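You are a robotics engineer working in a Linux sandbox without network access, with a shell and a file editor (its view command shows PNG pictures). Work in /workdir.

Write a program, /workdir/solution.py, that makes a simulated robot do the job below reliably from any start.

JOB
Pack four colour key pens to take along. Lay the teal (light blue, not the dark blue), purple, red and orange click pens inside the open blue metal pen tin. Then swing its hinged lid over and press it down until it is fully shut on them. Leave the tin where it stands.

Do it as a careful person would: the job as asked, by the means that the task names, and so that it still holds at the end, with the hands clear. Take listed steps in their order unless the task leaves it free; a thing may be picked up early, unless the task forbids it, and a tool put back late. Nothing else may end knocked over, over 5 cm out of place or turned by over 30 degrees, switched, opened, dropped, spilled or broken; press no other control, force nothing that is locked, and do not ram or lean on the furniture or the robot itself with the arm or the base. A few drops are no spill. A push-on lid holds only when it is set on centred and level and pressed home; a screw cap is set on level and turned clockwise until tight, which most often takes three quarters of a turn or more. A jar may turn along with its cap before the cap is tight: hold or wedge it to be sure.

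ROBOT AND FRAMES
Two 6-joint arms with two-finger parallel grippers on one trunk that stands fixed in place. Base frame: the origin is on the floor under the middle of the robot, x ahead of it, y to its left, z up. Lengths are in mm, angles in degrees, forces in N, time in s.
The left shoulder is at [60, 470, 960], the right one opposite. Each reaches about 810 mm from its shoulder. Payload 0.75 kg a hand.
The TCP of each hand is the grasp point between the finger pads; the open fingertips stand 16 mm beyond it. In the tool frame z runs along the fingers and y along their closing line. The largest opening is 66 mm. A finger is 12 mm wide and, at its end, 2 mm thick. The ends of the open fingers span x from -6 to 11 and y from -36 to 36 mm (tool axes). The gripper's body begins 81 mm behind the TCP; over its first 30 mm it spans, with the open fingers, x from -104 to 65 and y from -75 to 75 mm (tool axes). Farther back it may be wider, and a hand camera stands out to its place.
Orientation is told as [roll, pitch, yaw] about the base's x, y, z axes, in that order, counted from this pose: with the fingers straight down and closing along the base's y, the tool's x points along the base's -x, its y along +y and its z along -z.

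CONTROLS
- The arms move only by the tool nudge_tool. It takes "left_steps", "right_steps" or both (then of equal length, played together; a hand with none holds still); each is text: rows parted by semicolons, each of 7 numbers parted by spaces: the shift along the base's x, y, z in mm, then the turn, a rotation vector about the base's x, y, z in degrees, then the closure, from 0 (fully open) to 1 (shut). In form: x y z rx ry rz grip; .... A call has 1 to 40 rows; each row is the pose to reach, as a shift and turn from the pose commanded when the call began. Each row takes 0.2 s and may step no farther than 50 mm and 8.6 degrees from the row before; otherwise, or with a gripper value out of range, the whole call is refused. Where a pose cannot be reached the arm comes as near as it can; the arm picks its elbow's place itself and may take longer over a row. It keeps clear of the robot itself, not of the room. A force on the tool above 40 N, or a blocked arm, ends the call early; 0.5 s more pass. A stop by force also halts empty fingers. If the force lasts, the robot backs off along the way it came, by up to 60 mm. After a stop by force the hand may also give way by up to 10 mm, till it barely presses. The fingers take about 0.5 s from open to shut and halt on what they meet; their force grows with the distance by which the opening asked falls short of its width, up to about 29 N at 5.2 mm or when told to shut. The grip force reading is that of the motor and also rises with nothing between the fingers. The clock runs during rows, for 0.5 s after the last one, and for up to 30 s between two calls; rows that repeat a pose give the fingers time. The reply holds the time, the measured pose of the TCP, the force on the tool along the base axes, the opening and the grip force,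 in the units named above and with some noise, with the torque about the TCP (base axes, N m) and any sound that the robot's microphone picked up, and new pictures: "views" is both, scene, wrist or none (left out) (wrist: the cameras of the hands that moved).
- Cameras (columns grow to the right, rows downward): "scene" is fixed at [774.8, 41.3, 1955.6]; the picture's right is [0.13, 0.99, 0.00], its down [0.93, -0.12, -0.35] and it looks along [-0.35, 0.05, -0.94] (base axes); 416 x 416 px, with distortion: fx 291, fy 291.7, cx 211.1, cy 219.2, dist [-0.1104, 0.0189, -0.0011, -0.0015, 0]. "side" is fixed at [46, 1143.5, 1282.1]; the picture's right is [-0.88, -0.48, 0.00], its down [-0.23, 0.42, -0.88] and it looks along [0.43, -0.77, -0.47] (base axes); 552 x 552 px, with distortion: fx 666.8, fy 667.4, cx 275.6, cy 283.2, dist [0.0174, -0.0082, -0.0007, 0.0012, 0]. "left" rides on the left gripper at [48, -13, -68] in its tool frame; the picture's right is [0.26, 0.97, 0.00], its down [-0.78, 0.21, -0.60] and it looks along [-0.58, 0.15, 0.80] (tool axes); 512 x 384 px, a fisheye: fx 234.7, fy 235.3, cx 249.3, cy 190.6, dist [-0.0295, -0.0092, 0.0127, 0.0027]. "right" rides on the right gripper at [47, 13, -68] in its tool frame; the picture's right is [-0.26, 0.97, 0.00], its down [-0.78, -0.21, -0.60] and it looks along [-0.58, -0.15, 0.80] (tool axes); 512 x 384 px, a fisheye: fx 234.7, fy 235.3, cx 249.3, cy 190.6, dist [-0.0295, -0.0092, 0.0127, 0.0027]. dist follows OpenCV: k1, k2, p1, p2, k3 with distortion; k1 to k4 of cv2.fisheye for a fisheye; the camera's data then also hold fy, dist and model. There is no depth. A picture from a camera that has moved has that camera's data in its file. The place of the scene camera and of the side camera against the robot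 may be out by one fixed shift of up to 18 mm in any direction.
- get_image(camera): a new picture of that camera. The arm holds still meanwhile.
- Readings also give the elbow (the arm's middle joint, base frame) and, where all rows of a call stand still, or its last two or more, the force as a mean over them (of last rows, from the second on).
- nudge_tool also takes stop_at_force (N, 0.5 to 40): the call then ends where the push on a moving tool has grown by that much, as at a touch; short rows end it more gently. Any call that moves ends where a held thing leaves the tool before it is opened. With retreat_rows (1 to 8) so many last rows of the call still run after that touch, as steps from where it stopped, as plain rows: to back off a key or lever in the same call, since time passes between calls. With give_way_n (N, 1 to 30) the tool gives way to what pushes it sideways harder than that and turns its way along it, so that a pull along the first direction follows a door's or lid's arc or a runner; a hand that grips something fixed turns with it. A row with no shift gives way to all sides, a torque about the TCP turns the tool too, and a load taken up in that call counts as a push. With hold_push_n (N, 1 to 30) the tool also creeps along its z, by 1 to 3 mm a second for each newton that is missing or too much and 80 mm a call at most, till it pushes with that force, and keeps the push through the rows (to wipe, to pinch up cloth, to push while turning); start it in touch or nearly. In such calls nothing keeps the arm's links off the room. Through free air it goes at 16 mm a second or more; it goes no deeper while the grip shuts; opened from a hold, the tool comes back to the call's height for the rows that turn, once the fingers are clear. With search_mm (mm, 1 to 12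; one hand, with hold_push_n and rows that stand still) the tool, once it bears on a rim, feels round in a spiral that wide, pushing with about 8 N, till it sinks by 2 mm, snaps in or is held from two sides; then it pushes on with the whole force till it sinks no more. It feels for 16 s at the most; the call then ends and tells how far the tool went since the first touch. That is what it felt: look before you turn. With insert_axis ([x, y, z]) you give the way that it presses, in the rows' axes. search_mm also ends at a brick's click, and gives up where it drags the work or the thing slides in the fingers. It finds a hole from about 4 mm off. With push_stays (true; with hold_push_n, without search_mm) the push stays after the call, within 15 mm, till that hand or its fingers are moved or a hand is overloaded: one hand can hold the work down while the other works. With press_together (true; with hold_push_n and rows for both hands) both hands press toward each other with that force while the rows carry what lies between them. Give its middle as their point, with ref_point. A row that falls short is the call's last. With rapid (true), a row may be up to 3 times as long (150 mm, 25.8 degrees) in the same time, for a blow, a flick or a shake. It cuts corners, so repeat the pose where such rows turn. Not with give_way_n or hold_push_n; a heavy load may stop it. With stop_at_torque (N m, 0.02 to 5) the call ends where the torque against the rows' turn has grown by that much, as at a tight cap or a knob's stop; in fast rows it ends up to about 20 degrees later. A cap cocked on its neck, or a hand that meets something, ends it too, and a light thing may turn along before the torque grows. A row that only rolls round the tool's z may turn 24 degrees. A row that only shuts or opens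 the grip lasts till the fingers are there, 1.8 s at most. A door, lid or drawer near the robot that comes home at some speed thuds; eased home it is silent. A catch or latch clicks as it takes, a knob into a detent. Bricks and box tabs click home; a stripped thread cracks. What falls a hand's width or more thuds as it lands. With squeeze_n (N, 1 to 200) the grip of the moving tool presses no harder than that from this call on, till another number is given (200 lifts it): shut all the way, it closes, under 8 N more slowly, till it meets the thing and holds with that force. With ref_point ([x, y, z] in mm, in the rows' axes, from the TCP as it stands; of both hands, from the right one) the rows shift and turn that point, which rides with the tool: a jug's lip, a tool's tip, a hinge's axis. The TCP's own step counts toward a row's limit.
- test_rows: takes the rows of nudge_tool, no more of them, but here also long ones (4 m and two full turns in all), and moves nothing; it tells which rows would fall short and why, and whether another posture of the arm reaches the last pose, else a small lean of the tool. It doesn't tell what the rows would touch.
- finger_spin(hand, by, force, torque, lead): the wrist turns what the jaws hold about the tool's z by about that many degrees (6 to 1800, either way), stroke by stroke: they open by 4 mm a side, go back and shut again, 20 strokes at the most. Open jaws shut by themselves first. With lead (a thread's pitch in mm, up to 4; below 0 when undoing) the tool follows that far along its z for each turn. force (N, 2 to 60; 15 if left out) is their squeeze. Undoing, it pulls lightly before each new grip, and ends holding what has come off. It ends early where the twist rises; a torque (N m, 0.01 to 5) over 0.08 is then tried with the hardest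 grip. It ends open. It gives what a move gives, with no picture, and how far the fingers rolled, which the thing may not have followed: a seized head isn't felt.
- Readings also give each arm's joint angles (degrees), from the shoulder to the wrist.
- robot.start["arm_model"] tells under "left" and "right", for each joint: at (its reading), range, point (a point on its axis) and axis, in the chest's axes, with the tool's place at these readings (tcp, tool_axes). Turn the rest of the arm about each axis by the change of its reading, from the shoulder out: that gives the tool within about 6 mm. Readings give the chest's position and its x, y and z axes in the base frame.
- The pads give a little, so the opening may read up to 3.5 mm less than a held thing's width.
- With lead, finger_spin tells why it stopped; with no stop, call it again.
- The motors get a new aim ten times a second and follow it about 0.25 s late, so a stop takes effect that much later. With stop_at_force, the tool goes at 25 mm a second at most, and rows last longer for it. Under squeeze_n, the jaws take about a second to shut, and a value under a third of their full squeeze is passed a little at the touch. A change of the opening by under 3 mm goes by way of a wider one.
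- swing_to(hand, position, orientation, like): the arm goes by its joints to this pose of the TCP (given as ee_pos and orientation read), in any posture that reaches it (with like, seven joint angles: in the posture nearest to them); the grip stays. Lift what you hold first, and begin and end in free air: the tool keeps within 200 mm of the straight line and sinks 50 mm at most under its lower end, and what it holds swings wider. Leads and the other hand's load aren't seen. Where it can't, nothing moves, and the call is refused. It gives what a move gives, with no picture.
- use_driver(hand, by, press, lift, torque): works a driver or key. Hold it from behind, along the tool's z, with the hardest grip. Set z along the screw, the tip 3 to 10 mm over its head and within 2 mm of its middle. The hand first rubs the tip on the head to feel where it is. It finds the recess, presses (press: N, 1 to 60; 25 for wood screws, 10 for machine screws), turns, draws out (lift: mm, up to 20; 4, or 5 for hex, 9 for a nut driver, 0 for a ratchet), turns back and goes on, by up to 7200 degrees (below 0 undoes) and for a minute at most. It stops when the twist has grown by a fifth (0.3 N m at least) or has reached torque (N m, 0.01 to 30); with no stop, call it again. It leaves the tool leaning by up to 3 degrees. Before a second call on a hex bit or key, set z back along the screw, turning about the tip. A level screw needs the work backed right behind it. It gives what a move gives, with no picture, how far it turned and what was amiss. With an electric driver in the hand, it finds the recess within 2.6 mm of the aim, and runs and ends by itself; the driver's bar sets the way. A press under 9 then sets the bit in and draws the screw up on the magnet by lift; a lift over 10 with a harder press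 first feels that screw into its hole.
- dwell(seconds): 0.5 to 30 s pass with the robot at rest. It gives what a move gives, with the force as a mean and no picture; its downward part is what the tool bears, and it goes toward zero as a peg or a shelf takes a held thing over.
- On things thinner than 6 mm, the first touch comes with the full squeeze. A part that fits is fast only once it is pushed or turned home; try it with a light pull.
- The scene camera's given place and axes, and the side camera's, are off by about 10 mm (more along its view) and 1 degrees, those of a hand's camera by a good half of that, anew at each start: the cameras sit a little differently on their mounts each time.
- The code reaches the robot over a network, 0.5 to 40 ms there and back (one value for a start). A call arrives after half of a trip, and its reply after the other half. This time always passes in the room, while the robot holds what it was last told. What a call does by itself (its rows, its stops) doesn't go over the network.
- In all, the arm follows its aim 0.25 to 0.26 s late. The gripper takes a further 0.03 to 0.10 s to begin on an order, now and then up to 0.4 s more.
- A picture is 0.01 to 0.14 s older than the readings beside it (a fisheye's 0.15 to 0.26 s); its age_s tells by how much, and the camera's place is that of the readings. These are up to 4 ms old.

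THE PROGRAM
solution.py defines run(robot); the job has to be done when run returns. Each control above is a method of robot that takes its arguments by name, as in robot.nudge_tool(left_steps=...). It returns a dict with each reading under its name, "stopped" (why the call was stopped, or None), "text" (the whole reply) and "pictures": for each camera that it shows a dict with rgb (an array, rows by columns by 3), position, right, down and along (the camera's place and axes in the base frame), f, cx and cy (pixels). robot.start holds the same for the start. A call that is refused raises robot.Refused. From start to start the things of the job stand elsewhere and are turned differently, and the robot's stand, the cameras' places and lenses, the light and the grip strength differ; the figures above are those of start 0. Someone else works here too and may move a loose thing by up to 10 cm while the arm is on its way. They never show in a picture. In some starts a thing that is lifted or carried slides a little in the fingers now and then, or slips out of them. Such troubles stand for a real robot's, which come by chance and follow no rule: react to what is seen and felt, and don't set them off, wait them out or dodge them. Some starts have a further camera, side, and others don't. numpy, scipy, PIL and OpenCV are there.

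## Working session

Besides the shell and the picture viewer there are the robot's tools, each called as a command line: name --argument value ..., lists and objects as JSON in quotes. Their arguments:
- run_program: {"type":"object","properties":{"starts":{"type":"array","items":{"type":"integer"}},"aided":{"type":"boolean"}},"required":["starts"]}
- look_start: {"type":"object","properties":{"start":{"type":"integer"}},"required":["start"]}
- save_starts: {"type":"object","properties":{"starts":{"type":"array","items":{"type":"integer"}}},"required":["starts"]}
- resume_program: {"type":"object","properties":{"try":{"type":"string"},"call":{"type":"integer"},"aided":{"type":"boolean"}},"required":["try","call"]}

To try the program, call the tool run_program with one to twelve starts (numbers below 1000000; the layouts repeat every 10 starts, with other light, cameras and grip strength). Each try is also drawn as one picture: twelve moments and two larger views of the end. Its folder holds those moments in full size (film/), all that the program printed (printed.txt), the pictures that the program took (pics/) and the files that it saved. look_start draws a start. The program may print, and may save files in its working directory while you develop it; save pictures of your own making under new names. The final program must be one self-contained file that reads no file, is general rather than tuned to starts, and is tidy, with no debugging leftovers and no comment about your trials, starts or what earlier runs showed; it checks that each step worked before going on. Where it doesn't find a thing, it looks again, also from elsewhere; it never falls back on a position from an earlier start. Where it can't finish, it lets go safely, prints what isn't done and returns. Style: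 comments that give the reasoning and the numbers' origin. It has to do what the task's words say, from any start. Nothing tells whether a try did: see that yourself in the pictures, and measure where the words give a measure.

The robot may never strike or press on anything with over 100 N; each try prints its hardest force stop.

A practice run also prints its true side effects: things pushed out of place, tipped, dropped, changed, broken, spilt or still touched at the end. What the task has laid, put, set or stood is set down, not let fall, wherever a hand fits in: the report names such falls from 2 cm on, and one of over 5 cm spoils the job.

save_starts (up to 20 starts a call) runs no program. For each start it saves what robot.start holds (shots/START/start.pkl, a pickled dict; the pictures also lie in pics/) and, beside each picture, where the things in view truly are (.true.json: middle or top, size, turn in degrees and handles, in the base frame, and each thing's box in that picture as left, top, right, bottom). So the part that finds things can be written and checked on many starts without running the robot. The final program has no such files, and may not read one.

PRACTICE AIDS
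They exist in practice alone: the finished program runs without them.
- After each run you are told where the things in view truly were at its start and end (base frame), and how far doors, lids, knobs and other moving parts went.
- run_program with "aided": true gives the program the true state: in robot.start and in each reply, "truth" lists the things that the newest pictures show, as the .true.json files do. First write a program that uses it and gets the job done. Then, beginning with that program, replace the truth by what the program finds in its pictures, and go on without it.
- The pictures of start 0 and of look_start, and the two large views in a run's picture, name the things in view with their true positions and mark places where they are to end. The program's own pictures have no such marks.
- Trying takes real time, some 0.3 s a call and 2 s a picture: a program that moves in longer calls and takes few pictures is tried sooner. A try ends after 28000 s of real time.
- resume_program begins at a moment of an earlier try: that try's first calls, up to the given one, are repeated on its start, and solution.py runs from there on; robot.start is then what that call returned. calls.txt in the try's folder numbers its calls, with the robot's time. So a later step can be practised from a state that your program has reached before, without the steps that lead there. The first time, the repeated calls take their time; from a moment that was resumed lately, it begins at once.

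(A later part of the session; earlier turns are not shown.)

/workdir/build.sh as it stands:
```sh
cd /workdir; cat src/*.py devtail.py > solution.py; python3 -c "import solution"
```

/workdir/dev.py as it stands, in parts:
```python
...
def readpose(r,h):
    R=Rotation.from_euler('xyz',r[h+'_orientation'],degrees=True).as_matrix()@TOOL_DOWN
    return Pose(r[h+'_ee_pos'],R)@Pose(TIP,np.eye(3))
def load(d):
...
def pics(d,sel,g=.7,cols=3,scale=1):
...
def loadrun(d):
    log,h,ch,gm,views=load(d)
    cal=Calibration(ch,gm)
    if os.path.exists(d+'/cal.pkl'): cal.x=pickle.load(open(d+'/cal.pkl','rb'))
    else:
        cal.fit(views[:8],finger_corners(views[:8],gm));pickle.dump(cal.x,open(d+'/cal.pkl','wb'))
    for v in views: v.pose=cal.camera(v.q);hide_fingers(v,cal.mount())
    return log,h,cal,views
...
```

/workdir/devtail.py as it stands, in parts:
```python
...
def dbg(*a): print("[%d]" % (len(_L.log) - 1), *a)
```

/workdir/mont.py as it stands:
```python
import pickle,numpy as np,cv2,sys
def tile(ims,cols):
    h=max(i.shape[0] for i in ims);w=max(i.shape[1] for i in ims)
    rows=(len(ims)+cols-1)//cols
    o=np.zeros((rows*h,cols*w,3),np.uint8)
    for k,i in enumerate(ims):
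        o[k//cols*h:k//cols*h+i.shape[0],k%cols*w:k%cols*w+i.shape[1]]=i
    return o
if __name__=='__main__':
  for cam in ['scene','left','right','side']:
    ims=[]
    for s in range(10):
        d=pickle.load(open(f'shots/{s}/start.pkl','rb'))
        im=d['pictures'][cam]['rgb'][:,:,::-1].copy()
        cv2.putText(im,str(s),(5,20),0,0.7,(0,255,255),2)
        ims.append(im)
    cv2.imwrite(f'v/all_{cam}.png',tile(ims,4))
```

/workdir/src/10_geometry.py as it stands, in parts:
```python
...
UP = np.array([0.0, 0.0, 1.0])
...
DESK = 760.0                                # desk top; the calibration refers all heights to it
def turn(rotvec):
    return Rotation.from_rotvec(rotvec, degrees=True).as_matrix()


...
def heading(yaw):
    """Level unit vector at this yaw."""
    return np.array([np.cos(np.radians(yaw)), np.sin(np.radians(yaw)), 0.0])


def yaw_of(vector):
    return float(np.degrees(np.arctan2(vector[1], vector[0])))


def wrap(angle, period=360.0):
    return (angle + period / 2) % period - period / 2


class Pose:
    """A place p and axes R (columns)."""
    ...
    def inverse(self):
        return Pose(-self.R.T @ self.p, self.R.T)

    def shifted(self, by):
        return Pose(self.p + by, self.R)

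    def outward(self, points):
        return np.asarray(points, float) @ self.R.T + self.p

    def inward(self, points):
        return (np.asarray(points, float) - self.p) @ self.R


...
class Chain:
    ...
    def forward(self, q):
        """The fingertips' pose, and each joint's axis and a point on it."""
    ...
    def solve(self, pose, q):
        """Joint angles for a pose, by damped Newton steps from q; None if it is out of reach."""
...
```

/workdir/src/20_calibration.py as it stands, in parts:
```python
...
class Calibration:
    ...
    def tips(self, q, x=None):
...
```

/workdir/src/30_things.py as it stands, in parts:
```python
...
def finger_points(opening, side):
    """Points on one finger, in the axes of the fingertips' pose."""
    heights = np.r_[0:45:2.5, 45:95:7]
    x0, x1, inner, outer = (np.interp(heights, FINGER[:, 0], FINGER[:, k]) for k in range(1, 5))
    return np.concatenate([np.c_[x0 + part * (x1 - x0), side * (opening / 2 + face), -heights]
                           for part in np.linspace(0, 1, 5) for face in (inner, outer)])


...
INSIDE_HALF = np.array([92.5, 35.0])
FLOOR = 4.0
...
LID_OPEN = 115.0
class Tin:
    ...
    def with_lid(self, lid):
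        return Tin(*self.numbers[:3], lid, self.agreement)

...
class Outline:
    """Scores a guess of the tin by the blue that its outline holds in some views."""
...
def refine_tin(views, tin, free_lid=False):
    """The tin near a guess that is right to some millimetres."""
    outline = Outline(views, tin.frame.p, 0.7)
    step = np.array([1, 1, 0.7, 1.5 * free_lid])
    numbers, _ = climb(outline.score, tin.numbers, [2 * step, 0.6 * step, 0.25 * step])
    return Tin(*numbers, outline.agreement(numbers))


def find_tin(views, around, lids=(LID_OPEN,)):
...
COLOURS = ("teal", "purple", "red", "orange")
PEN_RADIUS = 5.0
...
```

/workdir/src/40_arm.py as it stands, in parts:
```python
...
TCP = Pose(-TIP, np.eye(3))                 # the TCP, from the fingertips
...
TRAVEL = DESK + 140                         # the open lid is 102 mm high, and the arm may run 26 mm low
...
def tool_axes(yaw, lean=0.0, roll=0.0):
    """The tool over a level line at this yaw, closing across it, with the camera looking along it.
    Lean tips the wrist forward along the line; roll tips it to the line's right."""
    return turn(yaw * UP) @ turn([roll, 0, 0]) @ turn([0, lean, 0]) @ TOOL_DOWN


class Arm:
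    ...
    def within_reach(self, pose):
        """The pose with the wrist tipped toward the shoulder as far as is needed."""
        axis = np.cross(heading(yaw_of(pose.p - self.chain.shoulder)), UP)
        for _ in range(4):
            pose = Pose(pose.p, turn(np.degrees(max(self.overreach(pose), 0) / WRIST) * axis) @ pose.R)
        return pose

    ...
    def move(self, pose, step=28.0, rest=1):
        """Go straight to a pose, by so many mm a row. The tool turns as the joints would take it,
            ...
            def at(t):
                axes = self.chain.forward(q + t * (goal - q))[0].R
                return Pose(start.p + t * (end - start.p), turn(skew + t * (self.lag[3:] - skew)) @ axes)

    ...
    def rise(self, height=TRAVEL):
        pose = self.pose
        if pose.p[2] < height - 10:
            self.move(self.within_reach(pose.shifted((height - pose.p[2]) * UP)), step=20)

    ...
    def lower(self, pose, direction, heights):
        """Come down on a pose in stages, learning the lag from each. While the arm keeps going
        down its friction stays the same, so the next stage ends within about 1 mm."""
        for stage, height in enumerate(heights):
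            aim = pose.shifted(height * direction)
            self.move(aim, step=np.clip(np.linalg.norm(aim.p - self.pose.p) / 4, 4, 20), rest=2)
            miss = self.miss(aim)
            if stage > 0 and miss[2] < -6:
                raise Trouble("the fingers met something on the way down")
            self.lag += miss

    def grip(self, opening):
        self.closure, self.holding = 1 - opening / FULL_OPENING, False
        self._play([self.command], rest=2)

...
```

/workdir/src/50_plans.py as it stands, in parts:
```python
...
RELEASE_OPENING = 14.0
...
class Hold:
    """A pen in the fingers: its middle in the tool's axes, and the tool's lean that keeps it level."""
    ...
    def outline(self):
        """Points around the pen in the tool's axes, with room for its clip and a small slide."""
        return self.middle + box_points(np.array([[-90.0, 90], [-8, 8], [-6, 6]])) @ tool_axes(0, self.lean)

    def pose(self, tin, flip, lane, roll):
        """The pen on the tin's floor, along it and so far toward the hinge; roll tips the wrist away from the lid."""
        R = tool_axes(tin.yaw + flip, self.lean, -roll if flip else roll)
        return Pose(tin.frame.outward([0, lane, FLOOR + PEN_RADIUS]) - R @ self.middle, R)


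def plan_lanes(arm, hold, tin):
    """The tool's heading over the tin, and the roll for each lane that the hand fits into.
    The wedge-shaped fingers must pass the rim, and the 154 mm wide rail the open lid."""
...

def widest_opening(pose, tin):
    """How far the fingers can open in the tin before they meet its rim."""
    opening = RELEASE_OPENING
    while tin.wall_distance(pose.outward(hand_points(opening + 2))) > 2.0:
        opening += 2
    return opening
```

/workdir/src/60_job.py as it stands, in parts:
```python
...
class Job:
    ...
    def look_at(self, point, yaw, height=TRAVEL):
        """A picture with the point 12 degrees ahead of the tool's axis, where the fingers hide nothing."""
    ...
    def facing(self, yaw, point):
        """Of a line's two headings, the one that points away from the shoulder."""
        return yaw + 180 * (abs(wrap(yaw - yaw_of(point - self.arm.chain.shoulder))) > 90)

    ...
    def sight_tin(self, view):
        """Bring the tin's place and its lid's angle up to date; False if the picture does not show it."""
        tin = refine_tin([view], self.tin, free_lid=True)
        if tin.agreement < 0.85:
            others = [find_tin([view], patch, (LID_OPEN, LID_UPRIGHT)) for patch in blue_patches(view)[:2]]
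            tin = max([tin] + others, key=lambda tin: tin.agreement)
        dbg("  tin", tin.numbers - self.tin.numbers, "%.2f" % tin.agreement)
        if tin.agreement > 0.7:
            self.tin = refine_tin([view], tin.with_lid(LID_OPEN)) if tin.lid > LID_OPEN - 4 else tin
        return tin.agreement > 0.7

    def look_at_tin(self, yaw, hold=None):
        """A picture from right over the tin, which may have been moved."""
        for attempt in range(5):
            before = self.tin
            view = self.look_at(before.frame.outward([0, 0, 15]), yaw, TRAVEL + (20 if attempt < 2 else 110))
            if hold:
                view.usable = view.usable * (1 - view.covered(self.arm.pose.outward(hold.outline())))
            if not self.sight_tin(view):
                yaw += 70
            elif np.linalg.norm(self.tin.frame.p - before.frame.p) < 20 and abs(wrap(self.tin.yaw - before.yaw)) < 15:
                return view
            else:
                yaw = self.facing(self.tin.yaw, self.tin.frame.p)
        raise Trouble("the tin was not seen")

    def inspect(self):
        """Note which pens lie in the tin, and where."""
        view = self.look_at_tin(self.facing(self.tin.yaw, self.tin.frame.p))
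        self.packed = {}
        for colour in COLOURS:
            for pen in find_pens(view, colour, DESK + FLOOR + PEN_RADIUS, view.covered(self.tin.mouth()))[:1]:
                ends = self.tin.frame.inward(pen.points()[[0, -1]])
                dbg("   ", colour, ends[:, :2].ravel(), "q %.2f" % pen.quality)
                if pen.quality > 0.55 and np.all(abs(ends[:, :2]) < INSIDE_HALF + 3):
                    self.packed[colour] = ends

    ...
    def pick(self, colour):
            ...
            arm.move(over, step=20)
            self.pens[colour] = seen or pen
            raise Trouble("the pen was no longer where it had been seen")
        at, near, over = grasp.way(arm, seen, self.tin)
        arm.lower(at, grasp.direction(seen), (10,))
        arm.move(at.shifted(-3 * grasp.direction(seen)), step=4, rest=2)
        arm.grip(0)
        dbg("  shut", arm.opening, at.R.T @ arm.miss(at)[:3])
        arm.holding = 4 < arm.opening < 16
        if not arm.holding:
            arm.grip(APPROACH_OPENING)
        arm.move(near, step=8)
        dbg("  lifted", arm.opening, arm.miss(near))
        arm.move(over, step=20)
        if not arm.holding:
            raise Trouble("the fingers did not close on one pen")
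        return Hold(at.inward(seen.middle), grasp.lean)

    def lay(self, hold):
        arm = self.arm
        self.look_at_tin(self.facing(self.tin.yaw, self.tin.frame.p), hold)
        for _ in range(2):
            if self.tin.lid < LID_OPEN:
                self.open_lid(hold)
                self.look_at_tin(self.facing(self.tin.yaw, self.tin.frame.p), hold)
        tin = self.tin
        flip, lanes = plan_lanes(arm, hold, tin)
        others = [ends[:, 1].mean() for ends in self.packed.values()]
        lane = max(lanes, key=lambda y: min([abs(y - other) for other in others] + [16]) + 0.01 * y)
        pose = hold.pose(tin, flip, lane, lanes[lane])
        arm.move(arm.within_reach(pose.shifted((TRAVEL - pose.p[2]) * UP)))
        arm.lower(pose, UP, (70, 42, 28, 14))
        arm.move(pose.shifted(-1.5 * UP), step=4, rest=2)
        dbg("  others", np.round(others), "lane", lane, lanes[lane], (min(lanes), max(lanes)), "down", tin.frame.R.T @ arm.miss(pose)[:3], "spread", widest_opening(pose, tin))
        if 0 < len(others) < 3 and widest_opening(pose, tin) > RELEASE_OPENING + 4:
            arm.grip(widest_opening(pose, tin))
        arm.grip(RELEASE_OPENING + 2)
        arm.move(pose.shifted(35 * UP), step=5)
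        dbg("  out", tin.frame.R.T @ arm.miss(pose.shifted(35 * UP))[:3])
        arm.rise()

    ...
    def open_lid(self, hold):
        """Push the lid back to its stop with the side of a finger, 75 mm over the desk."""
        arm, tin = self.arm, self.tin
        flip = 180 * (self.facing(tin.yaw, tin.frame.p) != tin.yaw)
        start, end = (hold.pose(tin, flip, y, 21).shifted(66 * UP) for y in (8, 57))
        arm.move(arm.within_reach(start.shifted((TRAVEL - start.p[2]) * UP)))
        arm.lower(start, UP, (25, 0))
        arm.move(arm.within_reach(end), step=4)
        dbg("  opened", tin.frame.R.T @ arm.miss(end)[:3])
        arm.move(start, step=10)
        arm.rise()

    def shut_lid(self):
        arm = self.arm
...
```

```bash
cd /workdir && cat > tr2.py <<'EOF'
import sys,pickle,numpy as np
from dev import *
def trace(d):
    log,h,ch,gm,views=load(d)
    last={}
    for k,(n,a,r) in enumerate(log):
        t=r.get('truth')
        if not t: continue
        T={}
        for x in t:
            if x['name'] not in T or 'centre' in x: T[x['name']]=x
        if 'pen tin' not in T: continue
        x=T['pen tin'];F=Pose(np.r_[x.get('centre',x.get('top'))[:2],760],turn(x['yaw']*UP))
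        out=[]
        for c in COLOURS:
            p=T.get(c+' click pen')
            if not p: continue
            m=F.inward(p['centre'])
            if abs(m[0])>110 or abs(m[1])>45 or m[2]>30: continue
            v=np.r_[m,wrap(p['yaw']-x['yaw'],180),p['tilt']]
            cl=T.get(c+' pen clip');ang=''
            if cl:
                dd=F.R.T@(np.array(cl['centre'])-p['centre']);al=heading(p['yaw']-x['yaw']);dd=dd-al*(al@dd)
                ang='clip %.0f'%np.degrees(np.arctan2(dd[1],dd[2]))
            if c not in last or np.abs(v-last[c]).max()>1.2: out.append('%s %s %s;'%(c,v,ang));last[c]=v
        if out: print(k,'op',r.get(h+'_gripper_width'),*out)
trace(sys.argv[1])
EOF
python tr2.py runs/008_start5; echo; python tr2.py runs/008_start0
```

```text
45 op 8.8 teal [-0.8 19.2 23.   0.  24. ] clip -32;
46 op 8.8 teal [-3.  17.2 11.   1.  23. ] clip -28;
47 op 15.6 teal [-3.6 19.4  9.  -1.  30. ] clip -32;
59 op 35.7 teal [ -3.4  11.6   9.   -1.  112. ] clip -112;
95 op 8.7 teal [ -3.9  25.8  11.   -1.  105. ] clip 106;
96 op 8.7 teal [-3.1 26.4  9.  -1.  95. ] clip 98;
105 op 8.7 purple [13. 14. 19.  0.  3.] clip 9;
106 op 8.7 teal [-2.7 26.5  9.  -3.  90. ] clip 90; purple [ 9.  14.1 10.  -1.   2. ] clip 2;
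107 op 13.9 teal [-3.3 27.3 10.  -2.  96. ] clip 98; purple [ 9.  14.1  9.  -1.   0. ] clip -3;
108 op 15.4 teal [ -3.3  27.3   9.   -2.  106. ] clip 106;
133 op 8.7 red [ 2.7 -1.7 23.   1.   7. ] clip -2;
134 op 8.7 red [ 2.1 -0.9 10.   1.   8. ] clip -2;
135 op 25.2 teal [ -2.8  27.3   9.   -2.  108. ] clip 105; purple [ 9.  17.5 10.  -2.  16. ] clip 14; red [ 1.8  4.1  9.   1.  60. ] clip 57;
136 op 15.9 teal [ -3.6  26.7   9.   -2.  113. ] clip 116; purple [ 8.2 10.5  9.  -2.  40. ] clip -42; red [ 1.1 -9.4  9.  -8.  61. ] clip 57;
137 op 16.6 purple [ 8.8 16.1  9.  -2.  30. ] clip 33; red [  1.7  -3.7   9.   -7.  113. ] clip 116;
174 op 8.6 orange [-2.2  5.9 23.   1.   7. ] clip -4;
175 op 8.6 purple [ 7.9 17.6  9.  -2.  29. ] clip 28; red [  1.5  -5.2   9.   -8.  112. ] clip 113; orange [-2.1  6.  16.   0.   9. ] clip -15;
176 op 15.4 purple [ 8.4  8.8  9.  -2.  74. ] clip -73; red [ -0.1 -26.4   9.   -3.   60. ] clip -56; orange [-2.2 -5.4  9.   1.   1. ] clip 1;
177 op 15.6 purple [  8.   6.   9.  -2. 113.] clip -112; orange [ -2.6 -13.2   9.   -1.  113. ] clip -113;
185 op 36.0 red [ -0.1 -26.4   9.   -3.   68. ] clip -66;
186 op 35.8 red [ -0.1 -26.4   9.   -3.   72. ] clip -75;
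193 op 36.2 teal [ -2.9  25.4   9.   -2.  113. ] clip 114; purple [  7.8   4.6   9.   -2.  113. ] clip -114; red [ -0.3 -27.8   9.   -2.   80. ] clip -81; orange [ -2.8 -14.6   9.   -1.  113. ] clip -116;
195 op 36.1 teal [ -2.7  26.8   9.   -2.  113. ] clip 114; purple [  8.   6.   9.  -2. 113.] clip -114; red [ -0.1 -26.4   9.   -2.   80. ] clip -82; orange [ -2.6 -13.2   9.   -1.  113. ] clip -113;

45 op 8.9 teal [-0.8 18.3 22.   2.  24. ] clip -32;
46 op 8.9 teal [-0.8 18.3 11.   2.  24. ] clip -32;
47 op 15.3 teal [-1.7 17.8  9.   2.  30. ] clip -28;
48 op 16.0 teal [ -1.9  10.6   9.    2.  113. ] clip -113;
73 op 8.8 purple [-8.5 -5.3 23.   0.  26. ] clip -29;
74 op 8.8 purple [-7.4 -7.   9.   0.  26. ] clip -19;
75 op 19.9 teal [ -1.3  13.4   9.    0.  113. ] clip -112; purple [ -7.  -11.4   9.    0.   85. ] clip -82;
76 op 15.5 teal [ -1.6  12.    9.   -1.  113. ] clip -114; purple [ -7.  -11.4   9.   -2.  102. ] clip -105;
77 op 15.9 purple [ -7.3 -12.8   9.   -2.  113. ] clip -113;
102 op 8.4 red [-4.5 -0.4 23.   0.  12. ] clip -13;
103 op 8.4 teal [ -1.   14.7   9.   -1.  112. ] clip -114; purple [ -6.5 -12.3   9.   -2.   87. ] clip -90; red [-2.4  2.  11.   0.  12. ] clip -13;
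104 op 24.6 teal [-0.5 29.1  9.   0.  90. ] clip -90; purple [ -7.3 -12.8   9.   -2.   80. ] clip -82; red [-3.5 13.1  9.  -1.  91. ] clip 90;
105 op 15.3 teal [ -0.3  26.9   9.    0.  113. ] clip -116; purple [ -6.6 -15.9   9.   -2.  113. ] clip -113; red [-3.5  3.7  9.   3.  93. ] clip 90;
106 op 15.5 red [ -3.4   7.3   9.    2.  112. ] clip 113;
131 op 8.5 orange [ 0.7 -3.1 22.  -1.  10. ] clip -20;
132 op 8.9 purple [ -6.9 -17.3   9.   -2.   92. ] clip -90; red [ -2.8  10.1   9.    0.  104. ] clip 105; orange [ 1.3 -3.9 11.  -1.   8. ] clip -13;
133 op 15.4 teal [  1.7  29.4   9.    0.  113. ] clip -115; purple [ -6.3 -24.    9.   -2.   95. ] clip -98; red [ -2.3  15.1   9.   -5.  104. ] clip 105; orange [ 1.9 -1.2  9.  -1.  28. ] clip 27;
134 op 15.6 orange [ 1.9 -1.2  9.  -1.  30. ] clip 33;
142 op 35.9 orange [ 1.7  1.1  9.  -2.  62. ] clip 58;
143 op 35.9 orange [ 1.2  1.9  9.  -2.  71. ] clip 65;
150 op 36.0 teal [  0.3  29.7   9.    0.  112. ] clip -112; purple [ -7.1 -24.5   9.   -1.  101. ] clip -98; red [ -3.7  15.4   9.   -5.  109. ] clip 105; orange [ 0.6  2.8  9.  -2.  94. ] clip 90;
152 op 36.1 red [ -2.3  15.1   9.   -5.  109. ] clip 105; orange [ 2.   2.4  9.  -2.  94. ] clip 90;
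```

```bash
cd /workdir && cat > mv.py <<'EOF'
import sys
from dev import *
def moves(d,a,b):
    log,h,cal,views=loadrun(d);ch=cal.chain
    cmd=readpose(log[0][2],h)
    for k,(n,args,r) in enumerate(log[1:],1):
        if n=='nudge_tool':
            rows=np.array([[float(x) for x in row.split()] for row in args[h+'_steps'].split(';')])
            o=cmd@TCP;cmd=Pose(o.p+rows[-1,:3],turn(rows[-1,3:6])@o.R)@TCP.inverse()
            if r['stopped']: cmd=readpose(r,h)
        if h+'_ee_pos' not in r or not a<=k<=b or n=='get_image': continue
        rp=readpose(r,h);q=ch.solve(rp,np.array(r[h+'_joint angles'])[ch.used]);qc=ch.solve(cmd,q)
        print(k,n[:5],len(rows) if n=='nudge_tool' else '','true',cal.tips(q).p,'cmd-read',cmd.p-rp.p,'q',q,'dq',None if qc is None else qc-q,'F',np.array(r[h+'_contact_force']),'op',r[h+'_gripper_width'])
if __name__=='__main__': moves(sys.argv[1],int(sys.argv[2]),int(sys.argv[3]))
EOF
python mv.py runs/008_start5 142 166; python - <<'EOF'
import sys;sys.path.insert(0,'/workdir')
from dev import *
log,h,cal,views=loadrun('/workdir/runs/008_start5')
ks=[v.k for v in views];print(ks)
pics('/workdir/runs/008_start5',[ks.index(k) for k in (82,91,112,144,161,181)])
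EOF
```

```text
142 nudge 15 true [612.8 394.7 893.8] cmd-read [ 2.5 -1.2  4.3] q [  8.1  43.2  52.3   3.5  78.1 -15.4] dq [ 0.3 -0.1 -0.7 -0.5  0.1  0.1] F [-28.5   4.8  -4.2] op 65.8
143 dwell  true [613.  394.6 894. ] cmd-read [ 2.3 -1.1  4.1] q [  8.1  43.2  52.2   3.5  78.2 -15.5] dq [ 0.2 -0.1 -0.5 -0.5 -0.   0.2] F [-25.7   3.9  -3.9] op 65.8
145 nudge 20 true [656.9 355.6 891.5] cmd-read [ 3.4 -3.1  7.1] q [ 11.2  44.8  51.1   3.5  65.8 125.4] dq [-0.  -0.6  0.2  0.9 -1.1 -0.2] F [-28.2   5.8  -3.1] op 29.8
146 nudge 7 true [669.3 342.4 891.4] cmd-read [ 4.1 -2.5  7.1] q [ 11.9  45.7  50.2   4.4  62.4 167.5] dq [ 0.  -0.8  0.7  0.4 -1.9 -0.3] F [-29.8   7.   -3. ] op 29.8
147 nudge 7 true [630.3 367.6 810.9] cmd-read [4.8 0.9 7.6] q [ 10.3  58.7  38.7   4.4  80.4 165.7] dq [-0.3 -1.3  1.1  0.3 -1.6 -0.3] F [18.6 -4.1  3.1] op 29.8
148 nudge 8 true [620.5 379.3 791. ] cmd-read [ 8.5  0.1 26.7] q [  9.2  53.2  53.2   4.6  68.8 164.3] dq [-0.3 -3.2  1.2  0.4 -1.6 -0.2] F [31.7 -5.7 -4.2] op 29.8
149 nudge 7 true [622.1 380.  902.9] cmd-read [ 4.9 -0.1 29.9] q [  9.1  43.8  49.5   4.5  78.1 164.3] dq [-0.2 -3.6  1.3  0.4 -2.  -0.4] F [-3.   0.5 -9.4] op 29.8
150 nudge 18 true [528.7 488.9 930.2] cmd-read [ 0.4  1.  17.5] q [-4.6 24.7 77.4  9.4 75.7 49.3] dq [-0.3 -1.9 -0.2  0.5  0.3 -0.8] F [16.4  0.8 -1.9] op 65.9
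151 dwell  true [528.6 488.9 930.4] cmd-read [ 0.5  1.  17.3] q [-4.6 24.7 77.4  9.4 75.7 49.3] dq [-0.3 -1.9 -0.2  0.5  0.3 -0.8] F [14.7  0.5 -2. ] op 65.9
153 nudge 16 true [617.4 393.1 901.4] cmd-read [ 3.3 -1.2  5.4] q [  8.2  42.2  52.8   3.6  76.6 -15.9] dq [ 0.2  0.3 -1.5 -0.4  0.7 -0.1] F [-22.2   4.1  -2.7] op 65.9
154 dwell  true [617.6 393.  901.5] cmd-read [ 3.1 -1.1  5.3] q [  8.2  42.2  52.7   3.6  76.6 -15.9] dq [ 0.2  0.2 -1.4 -0.4  0.6 -0.1] F [-20.4   3.4  -2.2] op 65.9
156 nudge 20 true [660.3 354.4 899.8] cmd-read [ 4.4 -2.6  7.6] q [ 11.3  44.2  51.    3.5  65.1 125.7] dq [-0.1 -0.7  0.3  1.  -1.5 -0.5] F [-26.4   6.4  -2.5] op 29.7
157 nudge 7 true [674.7 341.6 900. ] cmd-read [ 2.8 -2.2  7.3] q [ 11.9  45.4  49.5   4.4  61.7 167.5] dq [ 0.  -1.2  1.5  0.6 -2.3 -0.1] F [-24.8   5.5  -4.1] op 29.7
158 nudge 7 true [634.1 368.5 821.8] cmd-read [ 5.  -0.5  5.4] q [ 10.   56.6  40.6   4.6  78.6 165.8] dq [-0.1 -0.5  0.1  0.3 -1.1 -0.3] F [-33.7   5.8  -1.8] op 29.7
159 nudge 8 true [620.7 379.2 789.6] cmd-read [ 8.5 -0.9 26.3] q [  9.2  53.6  52.8   4.6  69.1 164.6] dq [-0.1 -3.1  1.1  0.3 -1.5 -0. ] F [21.4 -4.2 -4.7] op 29.7
160 dwell  true [620.7 379.3 789.8] cmd-read [ 8.5 -1.  26.1] q [  9.2  53.6  52.8   4.6  69.2 164.6] dq [-0.1 -3.1  1.1  0.3 -1.5 -0. ] F [19.9 -3.6 -5.5] op 29.7
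162 nudge 6 true [612.4 381.  770.8] cmd-read [ 9.5 -0.2 25.3] q [  9.2  53.5  56.7   4.5  65.8 167.6] dq [-0.2 -3.   1.   0.4 -1.6 -0.1] F [31.2 -4.7 -4.8] op 29.7
163 nudge 7 true [612.2 380.9 759.9] cmd-read [ 2.2  1.9 -2.9] q [  9.2  54.5  57.    4.5  64.5 167.7] dq [-0.3 -0.1  1.   0.4 -1.8 -0.3] F [ 7.2 -1.9 11.2] op 29.8
164 nudge 3 true [610.9 376.2 760. ] cmd-read [ 3.7  6.7 -3.1] q [  9.6  54.5  57.    4.8  64.7 167.9] dq [-0.7 -0.1  0.9  0.1 -1.9 -0.4] F [ 0.9 -3.1 10. ] op 8.5
165 nudge 6 true [608.6 381.5 779. ] cmd-read [12.7  0.1 31.4] q [  9.2  52.6  56.9   4.6  67.4 168. ] dq [-0.3 -3.3  0.5  0.3 -1.5 -0.5] F [-5.4  0.8 -8.4] op 8.6
166 nudge 8 true [666.5 342.2 893.7] cmd-read [ 4.8 -1.1 34.3] q [ 12.   45.2  50.5   4.3  62.8 171.1] dq [-0.1 -3.6  1.4  0.5 -2.1 -0.5] F [ 6.9 -0.5 -4.6] op 8.6
[3, 6, 9, 12, 15, 18, 21, 24, 27, 32, 40, 52, 55, 66, 69, 74, 82, 91, 100, 112, 115, 120, 128, 141, 144, 152, 155, 161, 169, 181]
```

View /workdir/v/a.png

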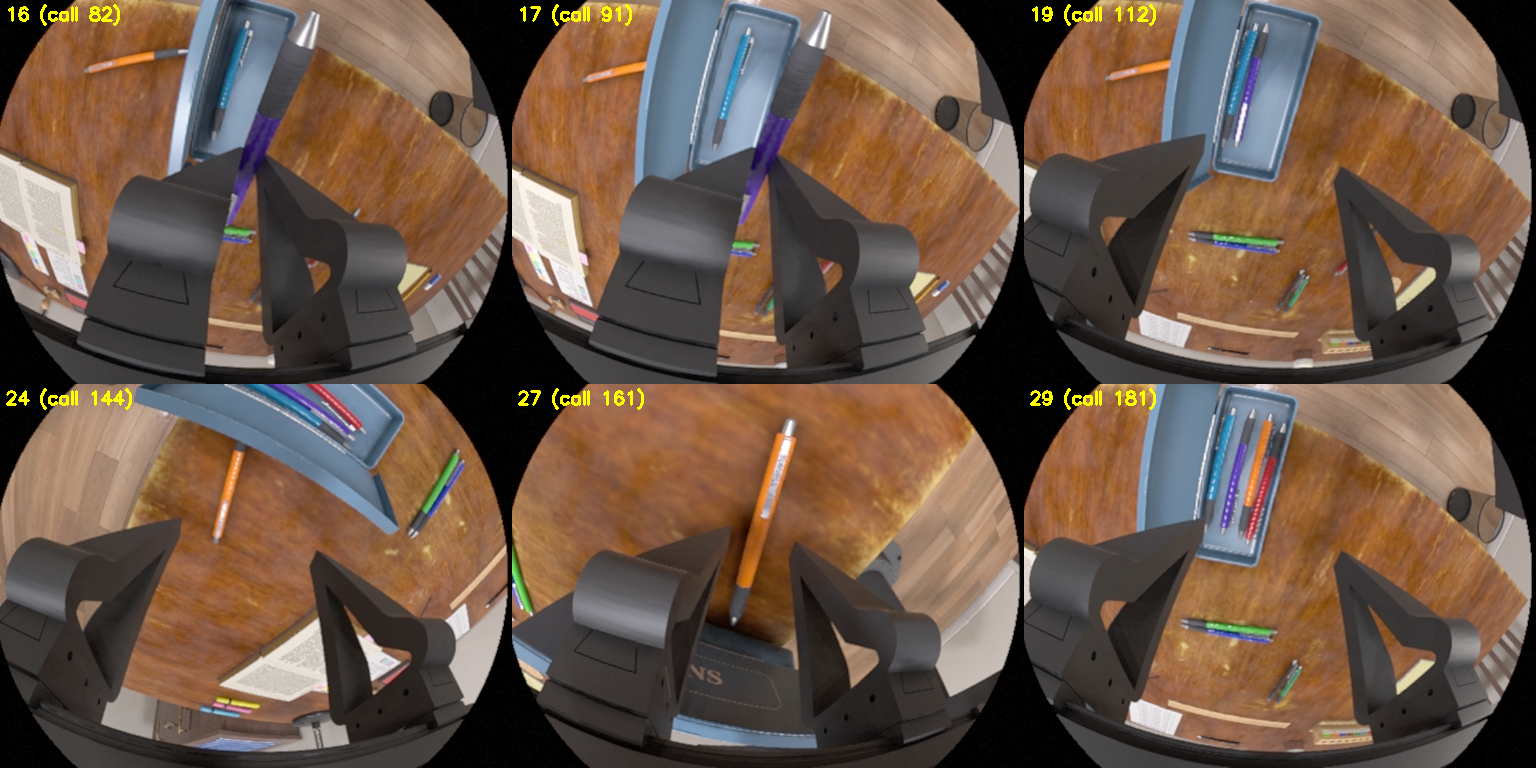

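```bash
cd /workdir && cat > lagfit.py <<'EOF'
from dev import *
def table(d):
    log,h,ch,gm,views=load(d)
    cmd=readpose(log[0][2],h);q0=ch.solve(cmd,np.array(log[0][2][h+'_joint angles'])[ch.used]);out=[]
    for k,(n,args,r) in enumerate(log[1:],1):
        if n!='nudge_tool' or h+'_steps' not in args: 
            continue
        rows=np.array([[float(x) for x in row.split()] for row in args[h+'_steps'].split(';')])
        o=cmd@TCP;cmd=Pose(o.p+rows[-1,:3],turn(rows[-1,3:6])@o.R)@TCP.inverse()
        if r['stopped']: cmd=readpose(r,h)
        rp=readpose(r,h);q=ch.solve(rp,np.array(r[h+'_joint angles'])[ch.used])
        if q is None: continue
        qc=ch.solve(cmd,q)
        if qc is not None and not r['stopped']:
            read,axes,points=ch.forward(q)
            lev=np.sum(np.cross(read.p-100*read.R[:,2]-points,-UP)*axes,axis=1)/1000
            rest=np.sum(np.all(rows==rows[-1],axis=1))-1
            out.append(np.r_[k,rest,rp.p[2],q-q0,qc-q,lev,q])
        q0=q
    return np.array(out)
if __name__=='__main__':
  np.set_printoptions(precision=2)
  for d in sorted(glob.glob('runs/00[4678]*')):
    T=table(d)
    if len(T)<8: continue
    s=''
    for j in range(6):
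        mv,dq,lev=T[:,3+j],T[:,9+j],T[:,15+j]
        m=(abs(mv)>0.3)&(abs(mv)<8)&(T[:,2]>800)&(T[:,1]>=1)
        if m.sum()<6: m=(abs(mv)>0.3)&(T[:,2]>800)&(T[:,1]>=1)
        A=np.c_[np.sign(mv),np.ones(len(mv))][m]
        x=np.linalg.lstsq(A,dq[m],rcond=None)[0]
        s+=' | %5.2f %5.2f (%.2f n%d)'%(*x,np.std(A@x-dq[m]),m.sum())
    print(d[5:],s)
EOF
python lagfit.py
```

```text
004_start0  |  0.02  0.02 (0.19 n12) |  0.86 -0.78 (0.43 n11) |  0.21 -0.52 (0.60 n12) | -0.42  0.03 (0.15 n5) |  0.39 -0.04 (0.63 n12) | -0.06  0.01 (0.28 n11)
004_start1  |  0.07 -0.04 (0.22 n12) |  0.91 -0.86 (0.50 n11) |  0.31 -0.46 (0.88 n12) | -0.46 -0.19 (0.41 n7) |  0.69 -0.04 (0.65 n12) | -0.01 -0.02 (0.46 n11)
004_start2  |  0.08  0.06 (0.20 n12) |  0.79 -0.86 (0.50 n11) |  0.09 -0.33 (0.80 n12) | -0.45  0.01 (0.21 n6) |  0.48 -0.17 (0.74 n12) | -0.02  0.05 (0.30 n10)
004_start3  |  0.13 -0.15 (0.27 n12) |  0.87 -0.90 (0.49 n11) |  0.28 -0.21 (0.64 n12) | -0.49  0.01 (0.40 n8) |  0.64 -0.18 (0.64 n12) | -0.03 -0.16 (0.49 n11)
004_start4  |  0.06 -0.06 (0.18 n12) |  1.07 -0.83 (0.44 n11) |  0.39 -0.54 (0.75 n12) | -0.45 -0.10 (0.39 n8) |  0.60  0.11 (0.59 n12) |  0.02  0.02 (0.37 n12)
004_start5  |  0.08 -0.04 (0.20 n12) |  0.97 -0.80 (0.56 n11) |  0.57 -0.64 (0.91 n12) | -0.37 -0.21 (0.39 n7) |  0.48  0.18 (0.69 n12) |  0.04 -0.01 (0.42 n11)
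004_start6  |  0.01 -0.05 (0.20 n12) |  0.96 -1.03 (0.52 n11) |  0.05 -0.16 (0.74 n12) | -0.50 -0.17 (0.50 n6) |  0.37 -0.17 (0.73 n12) | -0.07 -0.09 (0.39 n11)
004_start7  |  0.07 -0.14 (0.23 n12) |  0.93 -0.99 (0.38 n11) |  0.16 -0.26 (0.58 n12) | -0.40 -0.07 (0.33 n6) |  0.46 -0.10 (0.54 n12) | -0.11 -0.11 (0.38 n10)
004_start8  |  0.05  0.00 (0.18 n12) |  0.84 -0.96 (0.53 n11) |  0.26 -0.28 (0.77 n12) | -0.47 -0.08 (0.23 n5) |  0.31 -0.11 (0.72 n12) |  0.02  0.11 (0.32 n11)
004_start9  |  0.09 -0.14 (0.17 n12) |  0.93 -0.94 (0.46 n11) |  0.18 -0.45 (0.62 n12) | -0.36 -0.09 (0.35 n6) |  0.47 -0.02 (0.60 n12) |  0.15 -0.11 (0.44 n10)
006_start3  |  0.37  0.00 (0.25 n22) |  1.15 -0.88 (0.40 n37) |  0.30 -0.43 (0.74 n44) |  0.20  0.08 (0.66 n37) |  0.17 -0.00 (0.73 n34) |  0.12  0.15 (0.57 n32)
007_start0  |  0.30  0.30 (0.00 n1) |  1.22 -0.45 (0.27 n16) |  0.71 -1.20 (0.58 n16) | -0.12 -0.12 (0.00 n1) | -0.14  0.87 (0.28 n6) | -0.27  0.27 (0.00 n1)
008_start0  |  0.07  0.19 (0.23 n15) |  1.14 -0.82 (0.29 n37) |  0.32 -0.82 (0.54 n39) |  0.14 -0.06 (0.58 n35) |  0.10  0.31 (0.41 n23) |  0.03  0.07 (0.51 n31)
008_start5  |  0.08 -0.04 (0.18 n35) |  1.07 -0.80 (0.43 n53) |  0.18 -0.56 (0.74 n45) | -0.03  0.49 (1.03 n59) |  0.36  0.15 (0.63 n43) | -0.12 -0.65 (1.12 n51)
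```

```bash
cd /workdir && cat > lagfit2.py <<'EOF'
from dev import *
from scipy.optimize import least_squares
def table(d):
    log,h,ch,gm,views=load(d)
    cmd=readpose(log[0][2],h);q0=ch.solve(cmd,np.array(log[0][2][h+'_joint angles'])[ch.used]);out=[];qc=q0
    for k,(n,args,r) in enumerate(log[1:],1):
        if n!='nudge_tool' or h+'_steps' not in args: continue
        rows=np.array([[float(x) for x in row.split()] for row in args[h+'_steps'].split(';')])
        o=cmd@TCP;path=[]
        for row in rows:
            cmd=Pose(o.p+row[:3],turn(row[3:6])@o.R)@TCP.inverse();qq=ch.solve(cmd,qc)
            if qq is not None: qc=qq
            path.append(qc)
        if r['stopped']: cmd=readpose(r,h)
        rp=readpose(r,h);q=ch.solve(rp,np.array(r[h+'_joint angles'])[ch.used])
        if q is None: continue
        if not r['stopped'] and qq is not None:
            read,axes,points=ch.forward(q)
            lev=np.sum(np.cross(read.p-100*read.R[:,2]-points,-UP)*axes,axis=1)/1000
            out.append(dict(k=k,z=rp.p[2],q0=q0,path=np.array(path),q=q,lev=lev,rest=np.sum(np.all(rows==rows[-1],axis=1))-1))
        else: qc=q
        q0=q
    return out
def sim(m,j,x):
    q=m['q0'][j];s=x[1]+x[2]*m['lev'][j];d=x[0]+x[3]*abs(m['lev'][j])
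    for c in m['path'][:,j]: q=np.clip(q,c-s-d,c-s+d)
    return q
if __name__=='__main__':
  np.set_printoptions(precision=2)
  for d in sorted(glob.glob('runs/00[68]*'))+['runs/004_start1','runs/004_start2']:
    T=[m for m in table(d) if m['z']>800 and m['rest']>=1]
    print(d,len(T))
    for j in range(6):
        f=lambda x:np.r_[[sim(m,j,x)-m['q'][j] for m in T],0.1*x[2:]]
        r=least_squares(f,[0.5,0,0,0],loss='soft_l1',f_scale=0.2)
        e=f(r.x)[:-2];print('  ',j,r.x,'rms %.2f med %.2f max %.2f'%(e.std(),np.median(abs(e)),abs(e).max()))
EOF
python lagfit2.py
```

```text
runs/006_start3 62
   0 [ 0.29 -0.03  0.    0.  ] rms 0.24 med 0.17 max 0.63
   1 [ 0.64  0.98 -3.83  1.05] rms 0.34 med 0.12 max 1.37
   2 [ 1.3  -1.8   5.12 -3.45] rms 0.60 med 0.24 max 2.63
   3 [ 0.74 -0.14  9.06 -2.17] rms 0.53 med 0.24 max 1.36
   4 [  0.26  -0.13 -13.07   1.08] rms 0.60 med 0.25 max 2.45
   5 [ 0.21 -0.04  0.   -0.  ] rms 0.51 med 0.30 max 1.32
runs/008_start0 61
   0 [0.14 0.01 0.   0.  ] rms 0.21 med 0.17 max 0.47
   1 [ 0.08  0.59 -2.94  2.21] rms 0.28 med 0.18 max 0.84
   2 [ 0.58 -2.    4.69 -0.78] rms 0.53 med 0.28 max 2.04
   3 [  0.52  -0.06  10.55 -13.04] rms 0.37 med 0.15 max 1.16
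   4 [ 0.15  0.26 -8.35  0.67] rms 0.41 med 0.22 max 1.53
   5 [ 0.11  0.02  0.   -0.  ] rms 0.43 med 0.34 max 1.09
runs/008_start5 94
   0 [ 0.13 -0.06  0.    0.  ] rms 0.17 med 0.13 max 0.44
   1 [ 0.39  0.68 -3.07  1.45] rms 0.34 med 0.11 max 1.39
   2 [ 0.29 -2.2   5.48  0.46] rms 0.60 med 0.20 max 2.23
   3 [ 0.35  0.23 -1.27 -4.08] rms 0.95 med 0.44 max 3.94
   4 [ 0.13  0.28 -6.23  2.46] rms 0.59 med 0.20 max 2.36
   5 [-0.   -0.28  0.02  0.01] rms 0.96 med 0.41 max 3.64
runs/004_start1 12
   0 [ 0.05 -0.04  0.    0.  ] rms 0.22 med 0.08 max 0.51
   1 [ 0.88  1.43 -4.85  0.56] rms 0.39 med 0.22 max 0.87
   2 [ 0.58 -1.03  1.88  0.67] rms 0.83 med 0.38 max 2.30
   3 [-0.    0.03  0.15  0.  ] rms 0.56 med 0.33 max 1.14
   4 [ 0.71 -0.08 -4.7   1.69] rms 0.47 med 0.25 max 1.04
   5 [-1.07 -1.03  0.    0.  ] rms 0.45 med 0.34 max 1.00
runs/004_start2 12
   0 [0.04 0.06 0.   0.  ] rms 0.20 med 0.10 max 0.45
   1 [ 1.39  1.56 -4.83 -0.82] rms 0.28 med 0.09 max 0.56
   2 [ 1.   -0.81  1.54 -1.64] rms 0.73 med 0.13 max 1.82
   3 [-0.59 -0.84  0.14  0.02] rms 0.46 med 0.24 max 0.95
   4 [ 0.44 -0.06 -2.08  2.01] rms 0.59 med 0.26 max 1.33
   5 [-2.13 -2.07 -0.    0.  ] rms 0.28 med 0.27 max 0.54
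```

```bash
cd /workdir && python - <<'EOF'
import re
def sub(f,a,b):
    s=open(f).read(); assert s.count(a)==1,(f,a,s.count(a)); open(f,'w').write(s.replace(a,b))
sub('src/30_things.py','''    outline = Outline(views, tin.frame.p, 0.7)
''','''    outline = Outline(views, tin.frame.p, 0.7)
    # Red and orange pens in the tin would count as desk, so brown within its rim is let pass.
    mouth = np.all(abs(tin.frame.inward(outline.points)[..., :2]) < INSIDE_HALF - 2, axis=-1)
    for evidence in outline.maps:
        evidence[mouth & (evidence < 0)] = 0
''')
sub('src/40_arm.py','''            if stage > 0 and miss[2] < -6:''','''            if stage > 0 and miss[2] < -10:''')
sub('src/50_plans.py','''        """The pen on the tin's floor, along it and so far toward the hinge; roll tips the wrist away from the lid."""
        R = tool_axes(tin.yaw + flip, self.lean, -roll if flip else roll)
        return Pose(tin.frame.outward([0, lane, FLOOR + PEN_RADIUS]) - R @ self.middle, R)
''','''        """The pen on the tin's floor, along it and so far toward the hinge; roll tips the wrist away from
        the lid. The lower fingertip stays 1 mm off the floor even when open, or it would drag the tin."""
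        R = tool_axes(tin.yaw + flip, self.lean, -roll if flip else roll)
        pose = Pose(tin.frame.outward([0, lane, FLOOR + PEN_RADIUS]) - R @ self.middle, R)
        lowest = pose.outward(np.r_[finger_points(RELEASE_OPENING, 1), finger_points(RELEASE_OPENING, -1)])[:, 2].min()
        return pose.shifted(max(0, DESK + FLOOR + 1 - lowest) * UP)
''')
s=open('src/50_plans.py').read()
s=s[:s.index('def widest_opening')]+'''def lane_room(lane, packed):
    """How far a lane lies from the axes of the pens in the tin: 11.5 mm is enough. At their middles
    4 mm less is counted, for the finger. Pens that cannot give way before the wall count against it."""
    room, counts = 11.5, {1: 0, -1: 0}
    for ends in packed.values():
        offsets = ends[:, 1] - lane
        side = 1 if offsets.mean() > 0 else -1
        room = min(room, (side * offsets).min(), side * offsets.mean() - 4)
        counts[side] += 1
    return room - sum(max(0, side * lane + 11 * (count + 1) - INSIDE_HALF[1]) for side, count in counts.items())
'''
open('src/50_plans.py','w').write(s)
sub('src/60_job.py','''        tin = refine_tin([view], self.tin, free_lid=True)
        if tin.agreement < 0.85:
''','''        tin = refine_tin([view], self.tin, free_lid=True)
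        if tin.agreement < 0.9:
''')
sub('src/60_job.py','''    def look_at_tin(self, yaw, hold=None):
        """A picture from right over the tin, which may have been moved."""
        for attempt in range(5):
            before = self.tin
            view = self.look_at(before.frame.outward([0, 0, 15]), yaw, TRAVEL + (20 if attempt < 2 else 110))
''','''    def look_at_tin(self, hold=None):
        """A picture from right over the tin, which may have been moved. A held pen is turned askew,
        since it would otherwise hide a whole wall."""
        skew = 35 if hold else 0
        for attempt in range(5):
            before = self.tin
            yaw = self.facing(before.yaw, before.frame.p)
            yaw += skew * np.sign(wrap(yaw_of(before.frame.p - self.arm.chain.shoulder) - yaw))
            view = self.look_at(before.frame.outward([0, 0, 15]), yaw, TRAVEL + (20 if attempt < 2 else 110))
''')
sub('src/60_job.py','''                yaw += 70
            elif np.linalg.norm(self.tin.frame.p - before.frame.p) < 20 and abs(wrap(self.tin.yaw - before.yaw)) < 15:
                return view
            else:
                yaw = self.facing(self.tin.yaw, self.tin.frame.p)
''','''                skew += 45
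            elif np.linalg.norm(self.tin.frame.p - before.frame.p) < 20 and abs(wrap(self.tin.yaw - before.yaw)) < 15:
                return view
''')
s=open('src/60_job.py').read()
s=s.replace('self.look_at_tin(self.facing(self.tin.yaw, self.tin.frame.p), hold)','self.look_at_tin(hold)').replace('self.look_at_tin(self.facing(self.tin.yaw, self.tin.frame.p))','self.look_at_tin()')
open('src/60_job.py','w').write(s)
sub('src/60_job.py','''        arm.holding = 4 < arm.opening < 16
''','''        arm.holding = 4 < arm.opening < 16
        middle = at.inward(seen.middle + (seen.along @ arm.miss(at)[:3]) * seen.along)
''')
sub('src/60_job.py','Hold(at.inward(seen.middle), grasp.lean)','Hold(middle, grasp.lean)')
s=open('src/60_job.py').read()
a=s.index("        others = [ends[:, 1].mean()");b=s.index("        arm.move(pose.shifted(35 * UP), step=5)")
s=s[:a]+'''        # A pen laid with this roll tips its clip to the front and rolls that way, so the tin is filled from there.
        lane = max(lanes, key=lambda lane: lane_room(lane, self.packed) - 0.01 * lane)
        pose = hold.pose(tin, flip, lane, lanes[lane])
        arm.move(arm.within_reach(pose.shifted((TRAVEL - pose.p[2]) * UP)))
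        arm.lower(pose, UP, (70, 42, 26, 12))
        for height in (5, 0):
            arm.move(pose.shifted(height * UP), step=3, rest=2)
            miss = arm.miss(pose.shifted(height * UP))
            dbg("  lane", lane, lanes[lane], (min(lanes), max(lanes)), "room %.1f" % lane_room(lane, self.packed), "down", height, tin.frame.R.T @ miss[:3])
            if miss[2] < -2.5:
                # It rests on other pens. They would be squeezed out sideways if it went on pressing.
                arm.move(arm.pose)
                break
        arm.grip(RELEASE_OPENING)
'''+s[b:]
s=s.replace('''        arm.move(start, step=10)
        arm.rise()
''','''        arm.move(start, step=10)
        arm.rise()
        self.tin = tin.with_lid(LID_OPEN)
''')
open('src/60_job.py','w').write(s)
EOF
sh build.sh; grep -n "look_at_tin" src/60_job.py
```

```text
85:    def look_at_tin(self, hold=None):
104:        view = self.look_at_tin()
146:                self.look_at_tin()
181:        self.look_at_tin(hold)
185:                self.look_at_tin(hold)
```

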